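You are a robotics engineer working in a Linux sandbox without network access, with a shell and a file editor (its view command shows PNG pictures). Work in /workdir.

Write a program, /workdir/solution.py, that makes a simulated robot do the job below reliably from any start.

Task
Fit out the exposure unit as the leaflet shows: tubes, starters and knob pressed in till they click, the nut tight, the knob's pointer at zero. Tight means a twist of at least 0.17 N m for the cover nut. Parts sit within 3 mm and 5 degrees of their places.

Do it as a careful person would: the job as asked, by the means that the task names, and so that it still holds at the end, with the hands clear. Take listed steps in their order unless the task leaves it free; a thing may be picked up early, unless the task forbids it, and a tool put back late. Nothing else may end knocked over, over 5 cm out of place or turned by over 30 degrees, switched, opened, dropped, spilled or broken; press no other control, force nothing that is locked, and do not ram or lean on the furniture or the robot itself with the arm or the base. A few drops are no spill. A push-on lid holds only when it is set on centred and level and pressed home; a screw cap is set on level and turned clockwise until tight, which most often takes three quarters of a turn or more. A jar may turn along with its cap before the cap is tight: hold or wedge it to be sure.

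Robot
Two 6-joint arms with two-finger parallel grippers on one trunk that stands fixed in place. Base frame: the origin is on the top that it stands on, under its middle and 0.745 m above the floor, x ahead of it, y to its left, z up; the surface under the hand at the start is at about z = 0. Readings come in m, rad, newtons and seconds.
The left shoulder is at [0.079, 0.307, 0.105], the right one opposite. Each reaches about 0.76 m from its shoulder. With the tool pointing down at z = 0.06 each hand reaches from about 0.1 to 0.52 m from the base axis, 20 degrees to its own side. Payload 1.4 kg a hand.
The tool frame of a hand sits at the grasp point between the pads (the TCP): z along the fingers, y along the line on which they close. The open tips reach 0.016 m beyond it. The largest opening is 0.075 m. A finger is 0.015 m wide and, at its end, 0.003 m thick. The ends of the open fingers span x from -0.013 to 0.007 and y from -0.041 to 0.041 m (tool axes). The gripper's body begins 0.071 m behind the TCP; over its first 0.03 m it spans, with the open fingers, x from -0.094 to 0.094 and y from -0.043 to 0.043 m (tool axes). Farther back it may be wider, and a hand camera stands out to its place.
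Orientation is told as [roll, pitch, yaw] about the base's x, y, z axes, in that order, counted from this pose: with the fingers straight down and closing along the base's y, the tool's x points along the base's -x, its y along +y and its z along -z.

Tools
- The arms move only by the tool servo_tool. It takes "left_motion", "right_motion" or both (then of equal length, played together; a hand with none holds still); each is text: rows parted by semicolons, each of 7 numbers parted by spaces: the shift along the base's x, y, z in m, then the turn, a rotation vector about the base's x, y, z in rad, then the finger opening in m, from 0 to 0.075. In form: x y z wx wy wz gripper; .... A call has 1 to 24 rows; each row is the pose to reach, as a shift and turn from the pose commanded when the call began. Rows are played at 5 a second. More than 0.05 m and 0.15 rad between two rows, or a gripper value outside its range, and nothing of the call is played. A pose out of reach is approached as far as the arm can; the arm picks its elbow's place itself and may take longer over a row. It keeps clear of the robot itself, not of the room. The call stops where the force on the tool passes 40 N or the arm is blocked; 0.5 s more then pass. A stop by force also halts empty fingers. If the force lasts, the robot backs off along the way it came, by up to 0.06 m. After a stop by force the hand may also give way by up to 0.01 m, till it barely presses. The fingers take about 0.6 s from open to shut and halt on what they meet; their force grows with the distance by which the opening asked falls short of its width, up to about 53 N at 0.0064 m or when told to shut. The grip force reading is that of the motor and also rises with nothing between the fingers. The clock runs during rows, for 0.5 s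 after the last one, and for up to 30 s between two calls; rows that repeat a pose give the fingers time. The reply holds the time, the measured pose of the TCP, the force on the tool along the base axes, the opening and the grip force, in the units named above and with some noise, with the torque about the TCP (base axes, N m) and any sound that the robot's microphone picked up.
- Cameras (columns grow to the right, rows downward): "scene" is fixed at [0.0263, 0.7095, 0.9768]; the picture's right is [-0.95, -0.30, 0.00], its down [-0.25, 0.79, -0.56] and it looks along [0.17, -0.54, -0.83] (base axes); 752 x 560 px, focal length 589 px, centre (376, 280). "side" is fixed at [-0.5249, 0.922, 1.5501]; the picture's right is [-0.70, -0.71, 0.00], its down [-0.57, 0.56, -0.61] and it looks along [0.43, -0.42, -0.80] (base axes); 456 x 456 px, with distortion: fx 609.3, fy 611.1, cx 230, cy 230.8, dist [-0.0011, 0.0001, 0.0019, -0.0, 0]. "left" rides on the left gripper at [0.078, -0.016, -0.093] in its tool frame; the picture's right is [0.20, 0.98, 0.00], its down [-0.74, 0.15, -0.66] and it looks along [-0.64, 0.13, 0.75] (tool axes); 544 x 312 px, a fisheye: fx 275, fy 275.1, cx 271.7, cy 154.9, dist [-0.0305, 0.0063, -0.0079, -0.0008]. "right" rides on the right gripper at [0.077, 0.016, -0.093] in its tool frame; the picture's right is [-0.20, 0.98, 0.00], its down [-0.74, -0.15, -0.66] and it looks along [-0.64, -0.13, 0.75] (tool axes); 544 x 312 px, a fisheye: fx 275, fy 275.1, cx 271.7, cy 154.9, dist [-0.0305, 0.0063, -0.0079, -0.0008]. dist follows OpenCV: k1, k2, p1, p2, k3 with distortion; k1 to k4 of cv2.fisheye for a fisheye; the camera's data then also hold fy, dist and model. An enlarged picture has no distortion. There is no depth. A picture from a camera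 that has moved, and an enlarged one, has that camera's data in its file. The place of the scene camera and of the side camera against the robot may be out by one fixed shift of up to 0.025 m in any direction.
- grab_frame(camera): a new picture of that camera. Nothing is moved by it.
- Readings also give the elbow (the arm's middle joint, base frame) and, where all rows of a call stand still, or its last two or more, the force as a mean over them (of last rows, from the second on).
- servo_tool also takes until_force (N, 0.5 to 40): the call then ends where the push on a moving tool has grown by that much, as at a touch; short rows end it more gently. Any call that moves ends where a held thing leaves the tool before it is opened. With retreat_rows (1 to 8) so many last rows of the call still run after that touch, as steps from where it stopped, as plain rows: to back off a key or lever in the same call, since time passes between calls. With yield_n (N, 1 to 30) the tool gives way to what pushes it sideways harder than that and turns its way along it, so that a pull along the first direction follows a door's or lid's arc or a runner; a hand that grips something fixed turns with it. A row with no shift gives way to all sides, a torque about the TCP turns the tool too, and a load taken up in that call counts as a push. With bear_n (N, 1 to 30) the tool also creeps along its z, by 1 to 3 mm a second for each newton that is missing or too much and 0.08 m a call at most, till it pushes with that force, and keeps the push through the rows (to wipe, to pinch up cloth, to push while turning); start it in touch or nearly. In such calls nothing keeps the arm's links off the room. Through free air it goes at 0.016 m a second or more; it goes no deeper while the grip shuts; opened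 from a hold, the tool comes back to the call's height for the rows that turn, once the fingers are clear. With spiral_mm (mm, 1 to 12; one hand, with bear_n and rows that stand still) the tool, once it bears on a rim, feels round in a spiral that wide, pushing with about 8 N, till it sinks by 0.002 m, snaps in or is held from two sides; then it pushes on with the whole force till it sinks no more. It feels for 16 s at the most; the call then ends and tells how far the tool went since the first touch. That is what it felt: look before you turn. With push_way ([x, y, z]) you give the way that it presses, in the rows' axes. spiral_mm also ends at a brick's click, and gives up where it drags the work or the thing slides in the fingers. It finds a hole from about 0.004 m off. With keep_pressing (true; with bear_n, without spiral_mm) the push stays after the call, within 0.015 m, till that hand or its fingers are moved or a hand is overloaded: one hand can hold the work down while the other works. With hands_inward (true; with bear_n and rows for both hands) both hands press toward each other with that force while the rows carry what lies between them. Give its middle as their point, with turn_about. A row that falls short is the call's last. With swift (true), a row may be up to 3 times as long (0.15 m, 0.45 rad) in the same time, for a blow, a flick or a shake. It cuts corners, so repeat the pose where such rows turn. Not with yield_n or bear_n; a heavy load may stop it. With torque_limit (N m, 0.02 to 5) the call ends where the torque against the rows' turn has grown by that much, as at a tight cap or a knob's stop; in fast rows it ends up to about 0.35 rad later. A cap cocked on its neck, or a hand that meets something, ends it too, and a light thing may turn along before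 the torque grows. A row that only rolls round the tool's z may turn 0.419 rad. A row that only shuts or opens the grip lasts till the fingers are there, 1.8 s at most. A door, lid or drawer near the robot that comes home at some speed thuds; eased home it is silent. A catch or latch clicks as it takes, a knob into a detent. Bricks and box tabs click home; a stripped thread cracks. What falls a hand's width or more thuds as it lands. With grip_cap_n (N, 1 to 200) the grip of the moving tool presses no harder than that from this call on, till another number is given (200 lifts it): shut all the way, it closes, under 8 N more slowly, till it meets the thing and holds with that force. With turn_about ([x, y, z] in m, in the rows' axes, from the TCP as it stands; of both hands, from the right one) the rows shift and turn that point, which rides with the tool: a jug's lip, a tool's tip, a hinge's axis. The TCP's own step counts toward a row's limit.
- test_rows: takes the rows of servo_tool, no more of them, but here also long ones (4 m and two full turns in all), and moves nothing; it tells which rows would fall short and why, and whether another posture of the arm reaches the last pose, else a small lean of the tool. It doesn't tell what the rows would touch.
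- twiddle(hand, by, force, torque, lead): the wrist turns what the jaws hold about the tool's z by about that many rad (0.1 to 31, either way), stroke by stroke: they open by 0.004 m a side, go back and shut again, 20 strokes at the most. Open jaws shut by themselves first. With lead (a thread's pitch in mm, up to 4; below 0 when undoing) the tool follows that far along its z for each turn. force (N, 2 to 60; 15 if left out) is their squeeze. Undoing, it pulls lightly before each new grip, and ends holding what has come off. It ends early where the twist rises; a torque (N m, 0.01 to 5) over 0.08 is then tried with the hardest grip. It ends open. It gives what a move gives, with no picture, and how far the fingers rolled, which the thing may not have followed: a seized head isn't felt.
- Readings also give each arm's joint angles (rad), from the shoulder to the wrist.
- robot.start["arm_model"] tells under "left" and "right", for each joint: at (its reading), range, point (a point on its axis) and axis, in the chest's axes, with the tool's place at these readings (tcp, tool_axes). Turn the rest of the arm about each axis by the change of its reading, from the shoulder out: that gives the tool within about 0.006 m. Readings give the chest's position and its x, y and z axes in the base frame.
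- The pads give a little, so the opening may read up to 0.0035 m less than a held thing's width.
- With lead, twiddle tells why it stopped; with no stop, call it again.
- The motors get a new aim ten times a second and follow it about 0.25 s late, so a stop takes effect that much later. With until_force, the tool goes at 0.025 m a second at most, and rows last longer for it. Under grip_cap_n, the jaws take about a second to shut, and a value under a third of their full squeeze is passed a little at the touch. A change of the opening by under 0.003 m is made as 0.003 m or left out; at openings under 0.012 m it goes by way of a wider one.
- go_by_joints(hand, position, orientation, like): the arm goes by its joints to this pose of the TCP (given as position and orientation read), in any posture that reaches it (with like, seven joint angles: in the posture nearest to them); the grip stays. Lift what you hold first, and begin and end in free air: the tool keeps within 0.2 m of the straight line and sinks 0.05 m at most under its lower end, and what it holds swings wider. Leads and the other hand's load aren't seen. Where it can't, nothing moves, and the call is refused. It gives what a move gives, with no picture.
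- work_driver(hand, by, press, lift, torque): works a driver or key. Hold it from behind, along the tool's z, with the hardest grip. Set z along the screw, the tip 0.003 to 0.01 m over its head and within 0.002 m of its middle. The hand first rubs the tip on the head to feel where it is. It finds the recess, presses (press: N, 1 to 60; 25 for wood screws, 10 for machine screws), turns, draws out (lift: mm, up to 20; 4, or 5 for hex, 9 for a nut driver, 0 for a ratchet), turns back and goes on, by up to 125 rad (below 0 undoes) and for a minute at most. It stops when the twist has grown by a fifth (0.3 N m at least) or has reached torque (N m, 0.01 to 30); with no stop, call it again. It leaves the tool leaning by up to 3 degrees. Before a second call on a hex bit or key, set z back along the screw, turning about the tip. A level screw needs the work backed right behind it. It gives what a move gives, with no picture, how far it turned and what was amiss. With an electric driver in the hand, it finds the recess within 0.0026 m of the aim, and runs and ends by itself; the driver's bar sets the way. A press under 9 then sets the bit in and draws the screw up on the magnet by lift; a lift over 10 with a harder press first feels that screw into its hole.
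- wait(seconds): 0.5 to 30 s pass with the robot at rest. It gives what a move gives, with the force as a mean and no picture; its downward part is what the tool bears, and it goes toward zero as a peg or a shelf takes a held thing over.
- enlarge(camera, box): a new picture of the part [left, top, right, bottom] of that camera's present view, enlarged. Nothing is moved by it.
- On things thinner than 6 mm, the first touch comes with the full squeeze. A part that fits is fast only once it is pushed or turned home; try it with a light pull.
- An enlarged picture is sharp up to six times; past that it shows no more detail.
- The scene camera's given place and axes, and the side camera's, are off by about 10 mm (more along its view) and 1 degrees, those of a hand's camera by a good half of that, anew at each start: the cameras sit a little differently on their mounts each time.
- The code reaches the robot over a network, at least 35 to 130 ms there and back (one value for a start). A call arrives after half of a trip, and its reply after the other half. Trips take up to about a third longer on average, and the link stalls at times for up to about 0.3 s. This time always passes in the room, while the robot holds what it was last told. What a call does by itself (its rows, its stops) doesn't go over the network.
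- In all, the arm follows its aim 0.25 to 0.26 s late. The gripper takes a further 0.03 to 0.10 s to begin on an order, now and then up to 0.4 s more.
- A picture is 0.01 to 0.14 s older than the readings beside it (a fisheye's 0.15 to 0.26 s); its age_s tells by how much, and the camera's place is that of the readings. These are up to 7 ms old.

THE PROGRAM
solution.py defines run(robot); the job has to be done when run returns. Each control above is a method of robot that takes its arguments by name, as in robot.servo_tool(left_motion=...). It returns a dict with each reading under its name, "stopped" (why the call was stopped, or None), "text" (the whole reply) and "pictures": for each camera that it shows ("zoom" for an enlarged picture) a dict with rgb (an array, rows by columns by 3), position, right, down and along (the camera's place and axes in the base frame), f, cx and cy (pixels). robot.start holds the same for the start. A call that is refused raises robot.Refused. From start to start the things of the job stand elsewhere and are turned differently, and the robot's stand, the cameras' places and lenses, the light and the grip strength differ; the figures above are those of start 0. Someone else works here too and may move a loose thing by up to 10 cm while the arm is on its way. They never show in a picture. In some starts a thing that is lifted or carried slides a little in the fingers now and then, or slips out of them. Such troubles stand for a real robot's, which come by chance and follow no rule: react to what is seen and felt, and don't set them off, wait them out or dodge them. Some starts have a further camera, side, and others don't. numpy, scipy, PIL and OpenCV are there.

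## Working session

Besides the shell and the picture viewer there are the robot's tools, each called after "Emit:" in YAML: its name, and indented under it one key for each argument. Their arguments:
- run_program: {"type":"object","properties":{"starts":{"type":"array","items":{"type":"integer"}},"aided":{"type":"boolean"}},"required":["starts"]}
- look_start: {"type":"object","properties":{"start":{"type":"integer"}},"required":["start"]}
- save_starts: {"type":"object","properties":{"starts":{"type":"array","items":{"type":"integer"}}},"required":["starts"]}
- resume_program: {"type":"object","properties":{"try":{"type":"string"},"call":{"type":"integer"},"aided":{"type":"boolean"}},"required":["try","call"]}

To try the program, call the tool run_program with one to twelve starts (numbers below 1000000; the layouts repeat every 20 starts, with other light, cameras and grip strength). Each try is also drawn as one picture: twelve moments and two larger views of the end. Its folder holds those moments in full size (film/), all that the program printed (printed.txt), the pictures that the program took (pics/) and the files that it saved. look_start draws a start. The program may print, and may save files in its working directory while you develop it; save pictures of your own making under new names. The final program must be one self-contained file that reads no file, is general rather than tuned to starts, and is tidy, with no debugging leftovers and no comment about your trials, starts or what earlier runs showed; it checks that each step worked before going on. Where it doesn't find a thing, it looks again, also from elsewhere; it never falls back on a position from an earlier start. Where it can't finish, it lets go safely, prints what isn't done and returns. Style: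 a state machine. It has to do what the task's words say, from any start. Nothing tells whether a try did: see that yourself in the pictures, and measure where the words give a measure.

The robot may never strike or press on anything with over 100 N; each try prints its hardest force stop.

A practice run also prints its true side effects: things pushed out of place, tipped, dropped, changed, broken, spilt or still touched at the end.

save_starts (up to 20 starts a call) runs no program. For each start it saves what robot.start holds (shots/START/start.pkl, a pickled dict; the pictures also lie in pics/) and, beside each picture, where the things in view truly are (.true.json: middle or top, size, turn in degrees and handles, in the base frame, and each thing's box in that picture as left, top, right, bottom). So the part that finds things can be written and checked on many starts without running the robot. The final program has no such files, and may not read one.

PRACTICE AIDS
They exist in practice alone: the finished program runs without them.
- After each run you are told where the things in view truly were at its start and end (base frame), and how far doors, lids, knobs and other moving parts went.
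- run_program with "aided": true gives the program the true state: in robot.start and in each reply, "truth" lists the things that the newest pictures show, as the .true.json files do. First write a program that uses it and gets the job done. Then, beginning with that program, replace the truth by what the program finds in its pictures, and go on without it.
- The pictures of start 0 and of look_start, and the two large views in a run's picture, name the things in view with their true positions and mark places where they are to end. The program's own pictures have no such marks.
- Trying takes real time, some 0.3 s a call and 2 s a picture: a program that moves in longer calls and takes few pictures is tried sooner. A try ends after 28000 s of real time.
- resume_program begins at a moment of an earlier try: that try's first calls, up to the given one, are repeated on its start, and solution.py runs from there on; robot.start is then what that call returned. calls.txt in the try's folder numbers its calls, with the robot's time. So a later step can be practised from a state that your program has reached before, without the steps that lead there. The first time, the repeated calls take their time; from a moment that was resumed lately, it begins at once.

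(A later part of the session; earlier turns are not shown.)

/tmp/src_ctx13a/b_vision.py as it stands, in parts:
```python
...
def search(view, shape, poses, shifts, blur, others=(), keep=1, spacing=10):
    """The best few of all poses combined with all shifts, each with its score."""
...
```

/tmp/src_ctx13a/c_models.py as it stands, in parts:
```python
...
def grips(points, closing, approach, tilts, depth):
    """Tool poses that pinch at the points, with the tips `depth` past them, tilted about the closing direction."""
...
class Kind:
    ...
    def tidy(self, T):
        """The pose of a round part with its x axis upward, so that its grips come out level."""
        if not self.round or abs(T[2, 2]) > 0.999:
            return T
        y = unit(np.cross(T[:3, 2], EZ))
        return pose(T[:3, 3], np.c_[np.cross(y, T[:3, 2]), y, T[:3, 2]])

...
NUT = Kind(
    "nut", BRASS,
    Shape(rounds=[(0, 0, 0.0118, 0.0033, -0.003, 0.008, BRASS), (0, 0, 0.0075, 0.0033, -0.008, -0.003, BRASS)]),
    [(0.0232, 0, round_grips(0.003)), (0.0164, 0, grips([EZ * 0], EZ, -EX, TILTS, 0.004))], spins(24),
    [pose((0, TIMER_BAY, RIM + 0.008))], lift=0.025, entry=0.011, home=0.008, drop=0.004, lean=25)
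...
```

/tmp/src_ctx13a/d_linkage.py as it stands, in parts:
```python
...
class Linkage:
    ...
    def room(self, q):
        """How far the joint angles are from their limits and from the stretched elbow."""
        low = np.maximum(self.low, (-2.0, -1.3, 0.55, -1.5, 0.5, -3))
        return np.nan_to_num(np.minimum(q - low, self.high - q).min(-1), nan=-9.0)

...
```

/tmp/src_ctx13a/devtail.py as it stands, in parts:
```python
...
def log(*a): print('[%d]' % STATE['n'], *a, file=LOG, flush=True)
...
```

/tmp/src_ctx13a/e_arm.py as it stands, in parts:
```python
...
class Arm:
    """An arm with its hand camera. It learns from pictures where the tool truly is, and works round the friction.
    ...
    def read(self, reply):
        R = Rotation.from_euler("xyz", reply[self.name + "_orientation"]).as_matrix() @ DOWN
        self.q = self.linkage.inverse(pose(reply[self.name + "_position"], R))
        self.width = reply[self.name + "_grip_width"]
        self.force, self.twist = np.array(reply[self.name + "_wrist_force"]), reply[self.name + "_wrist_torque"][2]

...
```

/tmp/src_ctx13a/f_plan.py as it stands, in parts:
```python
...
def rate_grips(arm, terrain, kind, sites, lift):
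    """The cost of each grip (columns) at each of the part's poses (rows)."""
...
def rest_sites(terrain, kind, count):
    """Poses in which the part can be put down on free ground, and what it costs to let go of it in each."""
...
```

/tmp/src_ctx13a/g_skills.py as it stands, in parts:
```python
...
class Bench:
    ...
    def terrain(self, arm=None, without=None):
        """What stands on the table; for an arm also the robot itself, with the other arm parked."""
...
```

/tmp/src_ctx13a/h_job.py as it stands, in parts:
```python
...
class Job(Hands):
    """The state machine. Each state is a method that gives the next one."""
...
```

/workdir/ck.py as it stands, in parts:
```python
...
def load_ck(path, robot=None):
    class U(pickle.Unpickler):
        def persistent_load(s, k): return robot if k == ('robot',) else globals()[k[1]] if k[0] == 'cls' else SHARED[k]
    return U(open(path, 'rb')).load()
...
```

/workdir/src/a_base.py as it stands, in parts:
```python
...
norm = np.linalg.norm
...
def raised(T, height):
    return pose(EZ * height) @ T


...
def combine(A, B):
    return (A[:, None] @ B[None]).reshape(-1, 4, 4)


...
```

```bash
cd /workdir; python3 - <<'EOF'
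import re,glob,numpy as np
n=0
for f in sorted(glob.glob('runs/0*/log.txt')):
    if not re.search(r'runs/0(1[5-9]|20|23)_',f): continue
    kind=None; prev=None
    for l in open(f):
        m=re.search(r'STATE fetch t \d+ cpu \d+ (.+?) (left|right)',l)
        if m: kind=m.group(1); prev=np.zeros(6); k=0
        m=re.search(r'HOLD (.*)grip \((.*?)\)\((.*?)\) truth-est \((.*?)\) yaw (\S+) tilt (\S+)',l)
        if m and kind:
            n+=1; k+=1
            g=np.array((m.group(2)+' '+m.group(3)).split(),float); e=np.array(m.group(4).split(),float); d=g-prev; prev=g
            off=re.findall(r'\((.*?)\)',m.group(1)); tilt=float(m.group(6)); te=None
            if off and kind in('starter','nut','knob','timer cover','pane','reflector') and k>1: te=np.hypot(*np.array(off[1].split(),float)[:2])
            big=np.linalg.norm(d[:3])>3.5 and kind!='starter'
            if np.linalg.norm(e)>6 or (te is not None and abs(te-tilt)>5) or big or (kind=='starter' and k==1 and 6<tilt<85):
                print(f[5:-8],l.split()[0],kind,'look',k,'d',d.round(0),'err',e,'tilt',tilt,'est',te and round(te))
print(n)
EOF
grep -v "  fit\|slide\|fingers\|LOOK\|LEADS" runs/023_start108/log.txt | awk -F'[][]' '$2>705' | grep -v "STATE \(recover\|take_b\|survey\)" | head -32 | cut -c1-200
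```

```text
015_start45 [96] reflector look 1 d [-0.  0.  1.  0. -0.  0.] err [-2.  -6.  -4.8] tilt 3.0 est None
015_start45 [133] tube look 3 d [-0.  0. 30.  0.  0.  0.] err [-0.  27.7 -0.1] tilt 18.0 est None
015_start45 [146] tube look 4 d [ 0. -0. -6.  2. -1. -0.] err [ 0.8 22.2 -0.3] tilt 16.0 est None
015_start45 [148] tube look 5 d [-0.  0. 28.  0. -0.  0.] err [ 0.2 50.1  2. ] tilt 17.0 est None
015_start45 [213] tube look 1 d [ 0.  0. 30.  0.  1.  0.] err [ -1.9 -37.6  -3.3] tilt 1.0 est None
015_start45 [219] tube look 2 d [-0. -0. 30. -0.  0. -0.] err [-0.1 64.  -2. ] tilt 19.0 est None
015_start45 [221] tube look 3 d [-0.  0. 11. -0. -3.  0.] err [ 0.6 74.9  7.5] tilt 21.0 est None
015_start45 [230] tube look 4 d [ -0.   0.  39.   0. -17.   0.] err [-99.1  33.5  -8.6] tilt 18.0 est None
015_start45 [285] tube look 2 d [  0.   0. -30.  -0.   0.   0.] err [-0.2 27.8 -0.8] tilt 1.0 est None
015_start45 [287] tube look 3 d [-0.  0.  5.  0.  1. -0.] err [ 0.5 22.4 -0.7] tilt 2.0 est None
015_start45 [300] tube look 4 d [-0.  0. 14. -0. 13.  0.] err [0.1 7.6 1.9] tilt 14.0 est None
015_start45 [302] tube look 5 d [-0. -0.  5.  0.  1.  0.] err [ 0.8  2.2 -0.1] tilt 9.0 est None
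015_start45 [344] tube look 2 d [-1. -0. 30. -0.  0.  0.] err [ 0.4 29.2 -1.7] tilt 11.0 est None
015_start45 [346] tube look 3 d [ 1.  0. -0.  0. -2.  0.] err [ 2.9 28.8 -1.1] tilt 10.0 est None
015_start45 [355] tube look 4 d [ 4. -0. 33. -1. -9.  0.] err [ 17.9  41.4 -20. ] tilt 25.0 est None
015_start45 [411] tube look 3 d [-0.  0. 15.  0.  0.  0.] err [ 0.1 14.1  0.4] tilt 17.0 est None
015_start45 [420] tube look 4 d [  2.   0. -15.  -0.  -4.   0.] err [ 0.6 -0.9 -1.6] tilt 16.0 est None
015_start45 [498] tube look 1 d [ 1. -0.  1.  0. -0. -0.] err [ 0.1  7.2 -3.1] tilt 19.0 est None
015_start45 [503] tube look 2 d [ 0.  0.  0.  0. -0.  0.] err [-0.9  5.5 -3.9] tilt 27.0 est None
015_start45 [505] tube look 3 d [ 0.  0.  0.  0. -0.  0.] err [-0.7  6.5 -2.2] tilt 27.0 est None
015_start49 [146] tube look 2 d [  0.  -0. -14.   0.   0.  -0.] err [  0.5 -13.9  -0.3] tilt 17.0 est None
015_start49 [148] tube look 3 d [-0.  0.  0.  0.  1.  0.] err [  0.5 -13.6  -0.3] tilt 16.0 est None
015_start49 [161] tube look 4 d [ 1.  0. 10. -0. 11. -0.] err [ 0.9 -3.4 -1. ] tilt 15.0 est None
015_start49 [281] tube look 2 d [ 0. -0. 12. -0.  0. -0.] err [ 0.1 12.4 -0.4] tilt 9.0 est None
015_start49 [283] tube look 3 d [ 0. -0. 10. -0. -0.  0.] err [-0.3 21.6  0.6] tilt 8.0 est None
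015_start49 [292] tube look 4 d [ 10.   0. -13.   0. -13.   0.] err [-0.3  8.1  1.3] tilt 13.0 est None
015_start49 [294] tube look 5 d [ 2. -0. -8.  0. -2.  0.] err [-0.3  0.1  0. ] tilt 7.0 est None
015_start49 [767] pane look 1 d [ 0. 14.  0.  3. -0. -0.] err [ 0.8 -1.1 -1.6] tilt 1.0 est None
015_start50 [116] tube look 2 d [ 0. -0. 30.  0.  0.  0.] err [-0.  27.4 -1.4] tilt 17.0 est None
015_start50 [118] tube look 3 d [-1.  0. 12.  0. -1.  0.] err [ 1.5 39.6 -1.9] tilt 18.0 est None
015_start50 [127] tube look 4 d [ -1.   0.   4.  -0. -17.   0.] err [-1.3 42.2 11.8] tilt 20.0 est None
015_start50 [169] tube look 1 d [-1. -0. -9.  0. -0. -0.] err [-18.1  -3.1  -3.4] tilt 4.0 est None
015_start50 [174] tube look 2 d [ -0.   0. -19.  -0.   0.   0.] err [ 0.2 40.6 -1.3] tilt 9.0 est None
015_start50 [267] tube look 2 d [  0.   0. -30.  -0.  -0.   0.] err [ 0.3 28.5 -1.1] tilt 18.0 est None
015_start50 [269] tube look 3 d [ -0.  -0. -30.   0.   1.  -0.] err [ 1.  58.2 -1.2] tilt 20.0 est None
015_start50 [278] tube look 4 d [ -2.  -0. -42.   0.  18.  -0.] err [-4.  95.7 30.4] tilt 29.0 est None
015_start50 [349] tube look 2 d [-0.  0. 30.  0.  0.  0.] err [ 0.9 31.5 -0.1] tilt 9.0 est None
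015_start50 [394] tube look 1 d [  0.  -0. -28.   0.  -2.  -0.] err [ 1.6  0.1 -1.5] tilt 27.0 est None
015_start50 [398] tube look 2 d [ -0.   0. -30.   0.  -0.   0.] err [ 1.1 30.6 -1.1] tilt 22.0 est None
015_start50 [400] tube look 3 d [ -0.  -0. -12.  -0.   2.   0.] err [ 1.3 40.9 -1.7] tilt 21.0 est None
015_start50 [409] tube look 4 d [ -1.   0. -35.   0.  16.   0.] err [-1.7 73.8 19.6] tilt 24.0 est None
015_start50 [449] tube look 2 d [  0.   0. -30.   0.  -0.   0.] err [-0.  25.  -1.2] tilt 18.0 est None
015_start50 [451] tube look 3 d [ -0.  -0. -30.   0.   1.   0.] err [ 1.  55.5 -1.7] tilt 20.0 est None
015_start50 [460] tube look 4 d [-1. -0. -2.  0. 18. -0.] err [-1.8 54.9 16.1] tilt 23.0 est None
015_start50 [514] tube look 3 d [ -0.   0. -30.   0.   0.   0.] err [ 0.8 29.   0.5] tilt 19.0 est None
015_start50 [523] tube look 4 d [ -1.  -0. -30.   0.   3.  -0.] err [ 0.1 58.2  2.2] tilt 19.0 est None
015_start50 [525] tube look 5 d [-0.  0. -6. -1.  6.  0.] err [-0.4 63.9  7.9] tilt 21.0 est None
015_start51 [191] tube look 3 d [ 0. -0. 30. -0. -0.  0.] err [-0.1 30.4  1.2] tilt 9.0 est None
015_start51 [204] tube look 4 d [ -1.   0. -16.   0.  -8.   0.] err [ 0.1 13.7  1.1] tilt 9.0 est None
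015_start51 [206] tube look 5 d [-0.  0. -4.  0. -0.  0.] err [-0.1 10.3  0.7] tilt 6.0 est None
015_start51 [255] tube look 3 d [ 0.  0. 30.  0.  0.  0.] err [ 0.3 29.3  0.6] tilt 3.0 est None
015_start51 [264] tube look 4 d [ -0.  -0. -16.  -0.  -6.   0.] err [ 0.7 13.7  0.9] tilt 5.0 est None
015_start51 [266] tube look 5 d [-0.  0. -6.  0. -2.  0.] err [-0.1  8.3 -0.3] tilt 6.0 est None
015_start51 [310] tube look 2 d [ 0.  0. 30. -0. -0.  0.] err [ 0.2 29.3  0.1] tilt 10.0 est None
015_start51 [312] tube look 3 d [-0.  0. -0.  0. -1.  0.] err [ 1.1 27.7 -0.7] tilt 10.0 est None
015_start51 [325] tube look 4 d [ -1.   0.  14.   0. -14.   0.] err [ 0.  40.8  9.6] tilt 14.0 est None
015_start51 [391] tube look 1 d [ 0.  0. 14.  0.  0.  0.] err [  1.7 -17.3  -1.7] tilt 0.0 est None
015_start51 [397] tube look 2 d [  0.  -0. -18.  -0.  -0.   0.] err [ 0.4 -0.8 -1. ] tilt 0.0 est None
015_start51 [421] tube look 1 d [-1.  0. 30. -0.  1.  0.] err [ 0.8 -5.9 -0.9] tilt 0.0 est None
015_start51 [426] tube look 2 d [ 0. -0.  5.  0.  0.  0.] err [ 0.2  0.  -0.6] tilt 9.0 est None
015_start51 [486] starter look 1 d [-0. -0.  0. -0. -1. -0.] err [30.5 14.  -0.9] tilt 90.0 est None
015_start53 [130] tube look 1 d [-1.  0. -1.  0. -0.  0.] err [-0.5 27.3 -1.2] tilt 2.0 est None
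015_start53 [137] tube look 2 d [ 0. -0. -0. -0.  0. -0.] err [  0.4 -29.7  -1.1] tilt 18.0 est None
015_start53 [139] tube look 3 d [ 1. -0.  0. -0.  3. -0.] err [ -0.1 -29.5   2.1] tilt 20.0 est None
015_start53 [152] tube look 4 d [-0.  0. -1.  0. 14.  0.] err [ -1.2 -30.3   5.5] tilt 20.0 est None
015_start53 [154] tube look 5 d [ 0. -0.  0. -0.  1.  0.] err [ -0.3 -30.9   1. ] tilt 15.0 est None
015_start53 [683] pane look 2 d [-0. -0.  6. -0.  2.  0.] err [-0.  -0.4 -2.3] tilt 2.0 est 3
015_start53 [692] pane look 4 d [ 0. -1.  8.  1.  0.  0.] err [0.9 0.1 1.4] tilt 1.0 est 2
015_start54 [106] tube look 3 d [-0.  0. 29.  0.  0.  0.] err [-0.5 29.1  1. ] tilt 3.0 est None
015_start54 [115] tube look 4 d [ 0. -0. 30.  1. -1.  0.] err [ 1.  59.4  1.7] tilt 5.0 est None
015_start54 [117] tube look 5 d [0. 0. 8. 0. 0. 0.] err [ 0.2 67.7  3. ] tilt 7.0 est None
015_start54 [201] tube look 2 d [  0.   0. -30.  -0.  -0.   0.] err [ 0.6 30.2 -1. ] tilt 10.0 est None
015_start54 [203] tube look 3 d [-0.  0. 13.  0.  0.  0.] err [ 0.6 16.3 -0.7] tilt 11.0 est None
015_start54 [216] tube look 4 d [ -1.   0. -22.   0.  12.  -0.] err [-1.  38.6  6.9] tilt 14.0 est None
015_start54 [253] tube look 2 d [ -0.   0. -30.  -0.   0.   0.] err [ 0.1 26.9 -0.7] tilt 1.0 est None
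015_start54 [255] tube look 3 d [-0. -0. 14. -0.  1. -0.] err [ 0.9 12.5 -1. ] tilt 2.0 est None
015_start54 [264] tube look 4 d [ -0.   0. -16.   0.  10.   0.] err [-0.3 28.6  3.9] tilt 11.0 est None
015_start54 [328] tube look 3 d [ 0.  0. 30.  0.  0.  0.] err [-0.2 30.2  1.3] tilt 2.0 est None
015_start54 [337] tube look 4 d [ -1.   0. -19.  -0.  -6.   0.] err [ 0.  11.5  0.9] tilt 5.0 est None
015_start54 [339] tube look 5 d [-1.  0. -1.  0. -2.  0.] err [ 0.6 10.3  0.5] tilt 7.0 est None
015_start54 [382] tube look 2 d [  0.   0. -26.   0.   0.   0.] err [ 0.1 26.4 -0.6] tilt 8.0 est None
015_start54 [384] tube look 3 d [-0.  0.  6.  0.  1. -0.] err [ 0.5 19.6 -0.4] tilt 9.0 est None
015_start54 [397] tube look 4 d [-1. -0. 14.  0. 13.  0.] err [0.4 6.7 0.7] tilt 14.0 est None
015_start54 [399] tube look 5 d [-0. -0.  6.  0.  2. -0.] err [ 0.7  0.7 -0.5] tilt 8.0 est None
015_start56 [166] tube look 2 d [ -0.  -0. -30.  -0.   0.   0.] err [ 0.6 30.2 -0.8] tilt 9.0 est None
015_start56 [168] tube look 3 d [-0.  0. 18.  0.  1.  0.] err [ 0.6 11.8  0.8] tilt 12.0 est None
015_start56 [181] tube look 4 d [-1.  0. 12. -0. 12.  0.] err [-0.2  0.6 -0.9] tilt 13.0 est None
015_start57 [192] tube look 2 d [ 0. -0. 30. -0.  0.  0.] err [-0.4 30.6 -0.9] tilt 17.0 est None
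015_start57 [194] tube look 3 d [-0.  0. 20.  0. -2.  0.] err [ 1.1 50.4  0.2] tilt 17.0 est None
015_start57 [203] tube look 4 d [ -1.   0.  12.  -0. -17.   0.] err [-2.7 60.3 17.3] tilt 22.0 est None
015_start57 [272] tube look 2 d [-0. -0. 30. -0.  0.  0.] err [-0.1 30.9 -1.2] tilt 7.0 est None
015_start57 [274] tube look 3 d [-0.  0.  8.  0. -2.  0.] err [ 1.4 38.3 -0.1] tilt 6.0 est None
015_start57 [287] tube look 4 d [ -2.   0.  15.  -0. -16.   0.] err [ 37.3  12.7 -27. ] tilt 3.0 est None
015_start57 [355] tube look 2 d [  0.   0. -30.  -0.   0.   0.] err [-0.2 31.2  0.4] tilt 47.0 est None
015_start57 [357] tube look 3 d [ -0.   0. -24.   1.   1.   0.] err [ 1.4 55.6  0.1] tilt 46.0 est None
015_start57 [366] tube look 4 d [ -3.  -1. -45.  -0.  20.  -1.] err [ 36.6  40.  -10.7] tilt 16.0 est None
015_start57 [427] tube look 1 d [-1.  0. 28.  0. -0.  0.] err [ 1.8 28.6 -4.5] tilt 0.0 est None
015_start57 [434] tube look 2 d [ -1.  -1. -29.  -1.   1.  -0.] err [ 0.5  0.5 -3.9] tilt 2.0 est None
015_start57 [897] pane look 2 d [-0. -0.  4. -2. -0. -0.] err [ 0.1  0.5 -0.7] tilt 1.0 est 2
015_start58 [87] tube look 1 d [-1.  0. 30. -0. -0.  0.] err [  2.6 -33.2  -0.6] tilt 1.0 est None
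015_start58 [93] tube look 2 d [-0. -0. -5.  0.  1. -0.] err [ 0.4 25.5 -0.6] tilt 9.0 est None
015_start58 [95] tube look 3 d [ 0.  0. -0.  0. -0.  0.] err [ 0.2 25.7  1.7] tilt 12.0 est None
015_start58 [104] tube look 4 d [ -1.   0.  36.   0. -12.   0.] err [-1.7 61.1 12.6] tilt 15.0 est None
015_start58 [130] tube look 1 d [-0. -0.  0.  0.  0. -0.] err [  0.2 -17.7  -6.7] tilt 15.0 est None
015_start58 [134] tube look 2 d [-0.  0.  0. -0.  1.  0.] err [  0.2 -17.5  -1.1] tilt 1.0 est None
015_start58 [136] tube look 3 d [  1.   0. -43.   0.  -7.   0.] err [ 0.9 24.5 -4. ] tilt 7.0 est None
015_start58 [145] tube look 4 d [ 0.  0. 21. -0. -0.  0.] err [-0.1  4.8 -0.7] tilt 3.0 est None
015_start58 [147] tube look 5 d [ -1.  -0. -30.   0.   2.  -0.] err [-0.2 34.1  2.7] tilt 9.0 est None
015_start58 [205] tube look 1 d [ 0. -0.  9. -0. -0. -0.] err [  0.4 -70.6  -0.5] tilt 2.0 est None
015_start58 [211] tube look 2 d [-0. -0.  1. -0.  0.  0.] err [ 0.4 68.4 -0.4] tilt 19.0 est None
015_start58 [263] tube look 1 d [ 2. -0. 26. -0. -0.  0.] err [-0.7 54.9 14.3] tilt 28.0 est None
015_start58 [270] tube look 2 d [ 0.  0.  0.  0. -0.  0.] err [ -0.1 -57.2  -0.3] tilt 14.0 est None
015_start58 [318] tube look 1 d [ -1.   0. -30.   0.  -0.   0.] err [  1.2 -34.   -1.9] tilt 2.0 est None
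015_start58 [324] tube look 2 d [-0.  0. 12. -0.  0.  0.] err [-0.4 20.  -0.3] tilt 19.0 est None
015_start58 [326] tube look 3 d [-0. -0.  0.  0.  2. -0.] err [ 0.5 20.   1. ] tilt 21.0 est None
015_start58 [335] tube look 4 d [-0. -0. 14. -0. 13. -0.] err [-0.2  5.4  0.4] tilt 18.0 est None
015_start58 [366] tube look 1 d [-1. -0. 29. -0.  0. -0.] err [  0.1 -32.9  -0.6] tilt 0.0 est None
015_start58 [372] tube look 2 d [ -0.   0. -13.   0.   0.   0.] err [ 0.7 18.4 -0.4] tilt 9.0 est None
015_start58 [374] tube look 3 d [ 0. -0.  0.  1. -0.  0.] err [ 0.7 18.9  1.3] tilt 11.0 est None
015_start58 [387] tube look 4 d [ -1.   0.  -9.  -1. -12.   0.] err [-0.3 10.4  1.4] tilt 13.0 est None
015_start58 [389] tube look 5 d [-0.  0. -6.  0. -1.  0.] err [ 0.5  5.  -0.3] tilt 7.0 est None
019_start0 [205] tube look 3 d [ 0.  0.  4. -0. -0.  0.] err [-0.5  4.3 -0.5] tilt 6.0 est None
019_start0 [666] pane look 2 d [ 0. -2.  1. -0. -0. -2.] err [  0.6  -2.4 -13.1] tilt 4.0 est 1
019_start0 [668] pane look 3 d [-0. 12.  6. -1.  1.  1.] err [  1.  -15.3  -4.6] tilt 2.0 est 1
019_start13 [194] tube look 2 d [ 0.  0. -4. -0. -0.  0.] err [-0.1  5.5 -0.1] tilt 10.0 est None
019_start18 [512] nut look 1 d [ 1. -0.  4. -0.  1.  0.] err [ 0.1 -0.3  5.1] tilt 179.0 est None
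019_start18 [516] nut look 2 d [ 0.  0. -0.  0. -0. -0.] err [0.6 0.  4.8] tilt 180.0 est 0
019_start18 [518] nut look 3 d [-0. -0.  0.  0.  0.  0.] err [ 1.  -0.5  5. ] tilt 160.0 est 20
019_start18 [1183] nut look 1 d [-2.  0. -3.  0. -0.  0.] err [0.5 0.4 0.2] tilt 179.0 est None
019_start3 [694] pane look 1 d [ 4. -0.  0. -0. -1.  0.] err [ 0.  -1.  -0.4] tilt 1.0 est None
019_start8 [95] reflector look 4 d [ 0.  0.  4.  6.  0. -0.] err [ 0.2 -0.6  0.3] tilt 5.0 est 5
020_start0 [96] tube look 1 d [-1. -0. -4. -0.  0. -0.] err [-0.3 -3.2 -1.6] tilt 1.0 est None
020_start0 [135] tube look 3 d [0. 0. 4. 0. 0. 0.] err [ 0.4  3.6 -0.9] tilt 14.0 est None
020_start12 [74] reflector look 1 d [ 0.  1.  4.  2.  0. -0.] err [-0.8  1.6 -0.6] tilt 2.0 est None
020_start12 [196] tube look 1 d [1. 0. 0. 0. 0. 0.] err [-0.9 -7.8  0.4] tilt 0.0 est None
020_start12 [202] tube look 2 d [-1.  0. -7.  0.  1.  0.] err [ 0.4 -0.1  0.3] tilt 9.0 est None
020_start6 [407] starter look 1 d [-7.  0. 11.  0. 33.  0.] err [ 3.3  3.6 11.9] tilt 90.0 est None
020_start7 [666] pane look 4 d [ 0. -0.  5. -0. -2.  0.] err [ 1.2 -0.1 -2.4] tilt 1.0 est 2
020_start7 [677] pane look 7 d [-1.  0.  4. -0.  3.  1.] err [0.9 1.8 0.3] tilt 2.0 est 2
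020_start9 [190] tube look 1 d [-0. -0.  3.  0.  0.  0.] err [ 1.1 -6.3 -0.6] tilt 0.0 est None
020_start9 [198] tube look 3 d [ 0. -0.  3. -0. -0.  0.] err [-0.4  8.3  0.4] tilt 10.0 est None
023_start105 [98] reflector look 1 d [ 0.  0.  0. -0.  0. -0.] err [-1.7 -4.2 -5.5] tilt 3.0 est None
023_start106 [414] starter look 1 d [-7.  0. 10.  0. 34.  0.] err [ 1.3  3.2 10.3] tilt 90.0 est None
023_start111 [98] reflector look 1 d [-0.  0. -2.  0. -0.  0.] err [-6.7 -0.2 -0.2] tilt 0.0 est None
023_start113 [132] tube look 1 d [-1. -0.  0. -0. -0. -0.] err [-9.2  4.4 -1.1] tilt 0.0 est None
023_start113 [164] tube look 1 d [-1.  0.  1.  0.  0.  0.] err [-8.9  0.1 -1.7] tilt 1.0 est None
023_start113 [194] tube look 1 d [ 0.  0.  0. -0.  1. -0.] err [-9.  -0.9 -0.8] tilt 0.0 est None
023_start113 [226] tube look 1 d [-0. -0.  0. -0.  1. -0.] err [-6.7 -2.2  0.1] tilt 1.0 est None
023_start113 [394] starter look 3 d [-10.  -0.  12.   0.  49.  -0.] err [-15.8   0.3   3.5] tilt 13.0 est 39
1970
[707]  NOTE nut (-125.6 -210.1 8.0) up 1.00 sup 0.56 shown 1.00 truth-est (-1.4 3.1 2.0) yaw 158.0 tilt 50
[707] STATE choose t 1549 cpu 239
[707] STATE fetch t 1549 cpu 239 nut left cost 0.3 (-125.6 -210.1 8.0) -> (0.0 -122.0 67.0) grip (-3.7 0.0 11.2) z [ 0.4067  0.     -0.9135]
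[710] TROUBLE Trouble('the nut is not where it was')
[769] STATE choose t 1694 cpu 251
[769] TROUBLE Trouble('no nut was found')
[777]  NOTE nut (-127.2 -206.9 11.8) up 0.00 sup 0.51 shown 1.00 truth-est (0.2 -0.1 -1.8) yaw 158.0 tilt 50
[777] STATE choose t 1712 cpu 253
[777] STATE fetch t 1712 cpu 255 nut right cost 16.1 (-127.2 -206.9 11.8) -> (-32.6 -271.8 11.8) grip (11.5 3.3 0.0) z [ 0.2562  0.1017 -0.9613]
[786]   home right (-0.6 1.4 -1.2)(-0.0 -0.1 0.1) -> (-1.2 0.4 0.7)(-0.2 0.3 0.4) in 1
[789]   HOLD  grip (-0.3 0.9 -0.0)(1.0 -0.0 0.1) truth-est (-0.1 0.2 -0.3) yaw 106.0 tilt 90
[789] STATE shift t 1735 cpu 258
[795]   GROPE  F [-0.7  0.4  7.4]
[798] STATE choose t 1754 cpu 259
[798] STATE fetch t 1754 cpu 261 nut right cost 8.6 (-33.4 -273.1 11.8) -> (-35.3 -283.3 8.9) grip (-7.9 0.0 10.6) z [-0.1586  0.609  -0.7771]
[810]   home right (-0.9 1.6 0.1)(0.2 0.0 0.2) -> (-0.8 1.2 -0.7)(-0.1 0.0 0.5) in 4
[813]   HOLD  grip (0.2 -0.2 0.8)(0.7 -0.2 -0.1) truth-est (-0.5 0.8 -1.0) yaw -160.0 tilt 89
[813] STATE shift t 1780 cpu 263
[819]   GROPE  F [0.2 1.2 3. ]
[822] STATE choose t 1802 cpu 264
[822] STATE fetch t 1802 cpu 264 nut right cost 0.6 (-35.1 -284.1 8.0) -> (0.0 -122.0 67.0) grip (2.5 0.0 11.7) z [ 0.2387  0.1378 -0.9613]
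[835]   home right (0.0 0.7 -1.2)(0.2 0.1 -0.1) -> (0.6 0.2 0.8)(0.4 -0.0 0.2) in 4
[838]   HOLD (-36.0 -163.0 -9.6)(-0.8 1.8 -0.0) grip (-0.7 0.0 -1.8)(0.9 0.2 -0.0) truth-est (-1.0 1.0 -0.4) yaw -53.0 tilt 2
[838] STATE seat t 1828 cpu 266
[842]   HOLD (0.0 -0.3 23.8)(-0.3 -0.3 -0.0) grip (-0.6 -0.0 -1.7)(0.7 -0.0 -0.0) truth-est (-0.0 0.3 0.2) yaw -128.0 tilt 0
[844]   HOLD (-2.8 -1.6 14.5)(9.9 -17.6 -0.0) grip (-0.3 -0.1 -1.5)(0.6 -0.3 -0.0) truth-est (-0.2 -0.4 -0.5) yaw -126.0 tilt 20
[845]   home right (-0.9 -0.5 1.0)(0.1 0.3 0.3) -> (0.1 0.5 0.8)(0.1 0.2 0.7) in 1
[848]   GROPE (0.7 0.5 6.5)(0.4 -0.2 -0.0) F [4.8 3.7 2.4]
[848] STATE release t 1857 cpu 269
[851] STATE tighten t 1862 cpu 269
[858]   home left (0.4 1.7 -1.7)(0.4 0.1 -0.1) -> (0.0 1.2 -1.5)(0.1 0.3 -0.0) in 1
[864]   STROKE False 25 [-0.04, -0.01, 0.08, -0.05]
```

```bash
cd /workdir; grep -n "uyaw" runs/023_start113/log.txt | head -3 | cut -c1-200; grep -v "  fit" runs/023_start113/log.txt | awk '/STATE seat/{c++} c==1' | head -14 | cut -c1-200; cat > /tmp/n1.py <<'EOF'
exec(open('/workdir/ck.py').read())
Arm.would_reach=lambda a,p,o: a.room(p).min()>=0
Job.travel=lambda *a: None
j,name,st=load_ck('/workdir/runs/023_start103/ck_0467_choose.pkl')
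part=[p for p in j.parts if p.kind is NUT][0]; kind=NUT
print(part.T, len(kind.grips))
ground=j.terrain(without=part); ter=[j.terrain(a,part) for a in j.arms]
starts=kind.tidy(part.T)@kind.turns
def costs(s,l): return np.stack([rate_grips(a,t,kind,s,l) for a,t in zip(j.arms,ter)],1)
tk=costs(starts,0.05).min(0); pt=costs(raised(combine(np.array(kind.seats),kind.turns),kind.drop),kind.lift).min(0)
rests,rel=rest_sites(ground,kind,150000//len(kind.grips)); there=costs(rests,0.05)
ly=np.abs(rests[:,2,2])<0.1
for g in range(len(kind.grips)):
    z=kind.grips[g][:3,2]
    if z[0]>=0 or 1: print(g,'w',kind.widths[g],'ang %.0f'%np.degrees(np.arctan2(z[0],-z[2])),'y',kind.grips[g][:3,1].round(),'take',tk[:,g].round(1),'put',pt[:,g].round(1),'ly',np.isfinite(there[ly,:,g]).sum(0),'up',np.isfinite(there[~ly,:,g]).sum(0)) if g%2==0 and (kind.grips[g][1,1]>0.5 or kind.grips[g][2,1]>0.5) else 0
EOF
python3 /tmp/n1.py
```

```text
[66] STATE seat t 187 cpu 66
[72]   HOLD (-1.6 2.7 72.3)(0.3 -0.2 0.4) grip (0.1 -0.7 0.3)(0.6 0.0 0.1) truth-est (0.6 -0.7 -1.3) yaw -89.0 tilt 0
[73]   slide right (3.8 -2.6 -13.7)(-0.3 -3.7 -0.4) left (0.5 -2.2 -1.3)(-0.0 0.5 -0.3) F [2.3 3.9 0.3]
[74]   HOLD (3.7 2.2 59.3)(-0.0 -4.5 0.5) grip (-0.1 -0.5 0.3)(0.6 -0.0 -0.2) truth-est (0.3 -0.2 -1.3) yaw -90.0 tilt 4
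[77]   GROPE (0.1 0.1 1.5)(0.1 -0.1 0.1) F [ 3.   4.6 -0.7]
[77] STATE release t 227 cpu 73
[79]   fingers right (0.0176,) width 0.0175 0.0 moved (0.0 0.0 0.0)(0.0 0.0 0.0)
[80] STATE check t 232 cpu 73
[82]   SITS True reflector truth-est (-1.0 1.0 0.0) yaw -90.0 tilt 0
[82]  RESULT reflector truth-est (-1.0 1.0 0.0) yaw -90.0 tilt 0
[82] STATE choose t 232 cpu 75
[82] STATE fetch t 232 cpu 75 tube left cost 0.2 (-80.9 320.6 17.1) -> (-29.0 41.0 27.7) grip (8.9 0.0 -1.3) z [-0.     -0.1392 -0.9903]
[86]   fingers left (np.float64(0.027),) width 0.0271 0.1 moved (0.1 -0.2 -0.4)(-0.1 -0.0 0.1)
[87]   slide left (-7.9 -2.0 -26.4)(-5.0 0.3 -1.0) left (0.5 0.6 -1.3)(0.1 -0.0 -0.2) F [ 0.8 -1.7  0.3]
[[-1.      0.      0.     -0.0531]
 [ 0.      1.      0.     -0.3196]
 [-0.      0.     -1.      0.008 ]
 [ 0.      0.      0.      1.    ]] 124
0 w 0.0232 ang 40 y [0. 1. 0.] take [inf inf] put [0.3 0.3] ly [0 0] up [207 196]
2 w 0.0232 ang 24 y [0. 1. 0.] take [inf inf] put [0.1 inf] ly [0 0] up [206 182]
4 w 0.0232 ang 8 y [0. 1. 0.] take [inf inf] put [0.3 inf] ly [0 0] up [178 150]
6 w 0.0232 ang -8 y [0. 1. 0.] take [inf inf] put [0.4 inf] ly [0 0] up [136 104]
8 w 0.0232 ang -24 y [0. 1. 0.] take [inf inf] put [0.3 inf] ly [0 0] up [65 61]
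10 w 0.0232 ang -40 y [0. 1. 0.] take [inf inf] put [0.7 1.9] ly [31 28] up [1 4]
22 w 0.0232 ang 46 y [0. 1. 0.] take [inf inf] put [0.7 0.7] ly [0 0] up [193 187]
24 w 0.0232 ang 60 y [0. 1. 0.] take [inf inf] put [2.5 0.9] ly [0 0] up [ 95 105]
26 w 0.0232 ang 74 y [0. 1. 0.] take [inf inf] put [inf 2.4] ly [0 0] up [4 3]
28 w 0.0232 ang 88 y [0. 1. 0.] take [inf inf] put [inf inf] ly [0 0] up [0 0]
30 w 0.0232 ang 102 y [0. 1. 0.] take [inf inf] put [inf inf] ly [0 0] up [0 0]
32 w 0.0232 ang 116 y [0. 1. 0.] take [inf inf] put [inf inf] ly [0 0] up [0 0]
34 w 0.0232 ang 130 y [0. 1. 0.] take [inf inf] put [inf inf] ly [0 0] up [0 0]
36 w 0.0232 ang 144 y [0. 1. 0.] take [inf inf] put [inf inf] ly [0 0] up [0 0]
38 w 0.0232 ang 158 y [0. 1. 0.] take [inf inf] put [inf inf] ly [0 0] up [0 0]
40 w 0.0232 ang 172 y [0. 1. 0.] take [inf inf] put [inf inf] ly [0 0] up [0 0]
42 w 0.0232 ang -46 y [0. 1. 0.] take [inf inf] put [1.1 6.2] ly [38 35] up [0 0]
44 w 0.0232 ang -60 y [0. 1. 0.] take [inf inf] put [inf inf] ly [47 40] up [0 0]
46 w 0.0232 ang -74 y [0. 1. 0.] take [inf inf] put [inf inf] ly [53 41] up [0 0]
48 w 0.0232 ang -88 y [0. 1. 0.] take [inf inf] put [inf inf] ly [53 37] up [0 0]
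50 w 0.0232 ang -102 y [0. 1. 0.] take [inf inf] put [inf inf] ly [37 36] up [0 0]
52 w 0.0232 ang -116 y [0. 1. 0.] take [inf inf] put [inf inf] ly [26 27] up [0 0]
54 w 0.0232 ang -130 y [0. 1. 0.] take [inf inf] put [inf inf] ly [1 1] up [0 0]
56 w 0.0232 ang -144 y [0. 1. 0.] take [inf inf] put [inf inf] ly [0 0] up [0 0]
58 w 0.0232 ang -158 y [0. 1. 0.] take [inf inf] put [inf inf] ly [0 0] up [0 0]
60 w 0.0232 ang -172 y [0. 1. 0.] take [inf inf] put [inf inf] ly [0 0] up [0 0]
102 w 0.0164 ang -90 y [0. 0. 1.] take [inf inf] put [inf inf] ly [62 45] up [0 0]
104 w 0.0164 ang -90 y [0. 0. 1.] take [inf inf] put [inf inf] ly [63 51] up [0 0]
106 w 0.0164 ang -90 y [0. 0. 1.] take [inf inf] put [inf inf] ly [58 47] up [0 0]
108 w 0.0164 ang -90 y [0. 0. 1.] take [inf inf] put [inf inf] ly [51 47] up [0 0]
110 w 0.0164 ang -90 y [0. 0. 1.] take [inf inf] put [inf inf] ly [44 29] up [0 0]
112 w 0.0164 ang -90 y [0. 0. 1.] take [inf inf] put [inf inf] ly [15 17] up [0 0]
```

```bash
cd /workdir && wc -l src/*.py && cat build.sh && cat ed.py && ls runs | tail -5
```

```text
   109 src/a_base.py
   358 src/b_vision.py
   185 src/c_models.py
    77 src/d_linkage.py
    43 src/dev.py
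   157 src/devtail.py
   301 src/e_arm.py
   205 src/f_plan.py
   179 src/f_search.py
   466 src/g_skills.py
   218 src/h_job.py
    36 src/kin.py
  2334 total
#!/bin/sh
cd /workdir; : > solution.py
for f in src/[a-z]_*.py; do cat $f >> solution.py; printf '\n\n' >> solution.py; done
[ -n "$1" ] && cat src/devtail.py "$@" >> solution.py
python3 -c "compile(open('/workdir/solution.py').read(),'s','exec')" && wc -l solution.py
def sub(f,a,b):
    f='/workdir/src/'+f; s=open(f).read(); assert s.count(a)==1,(f,s.count(a),a); open(f,'w').write(s.replace(a,b))
def between(f,a,b,new):
    f='/workdir/src/'+f; s=open(f).read(); i=s.index(a); j=s.index(b,i) if b else len(s); open(f,'w').write(s[:i]+new+s[j:])
023_start110
023_start111
023_start113
023_start116
023_start117
```

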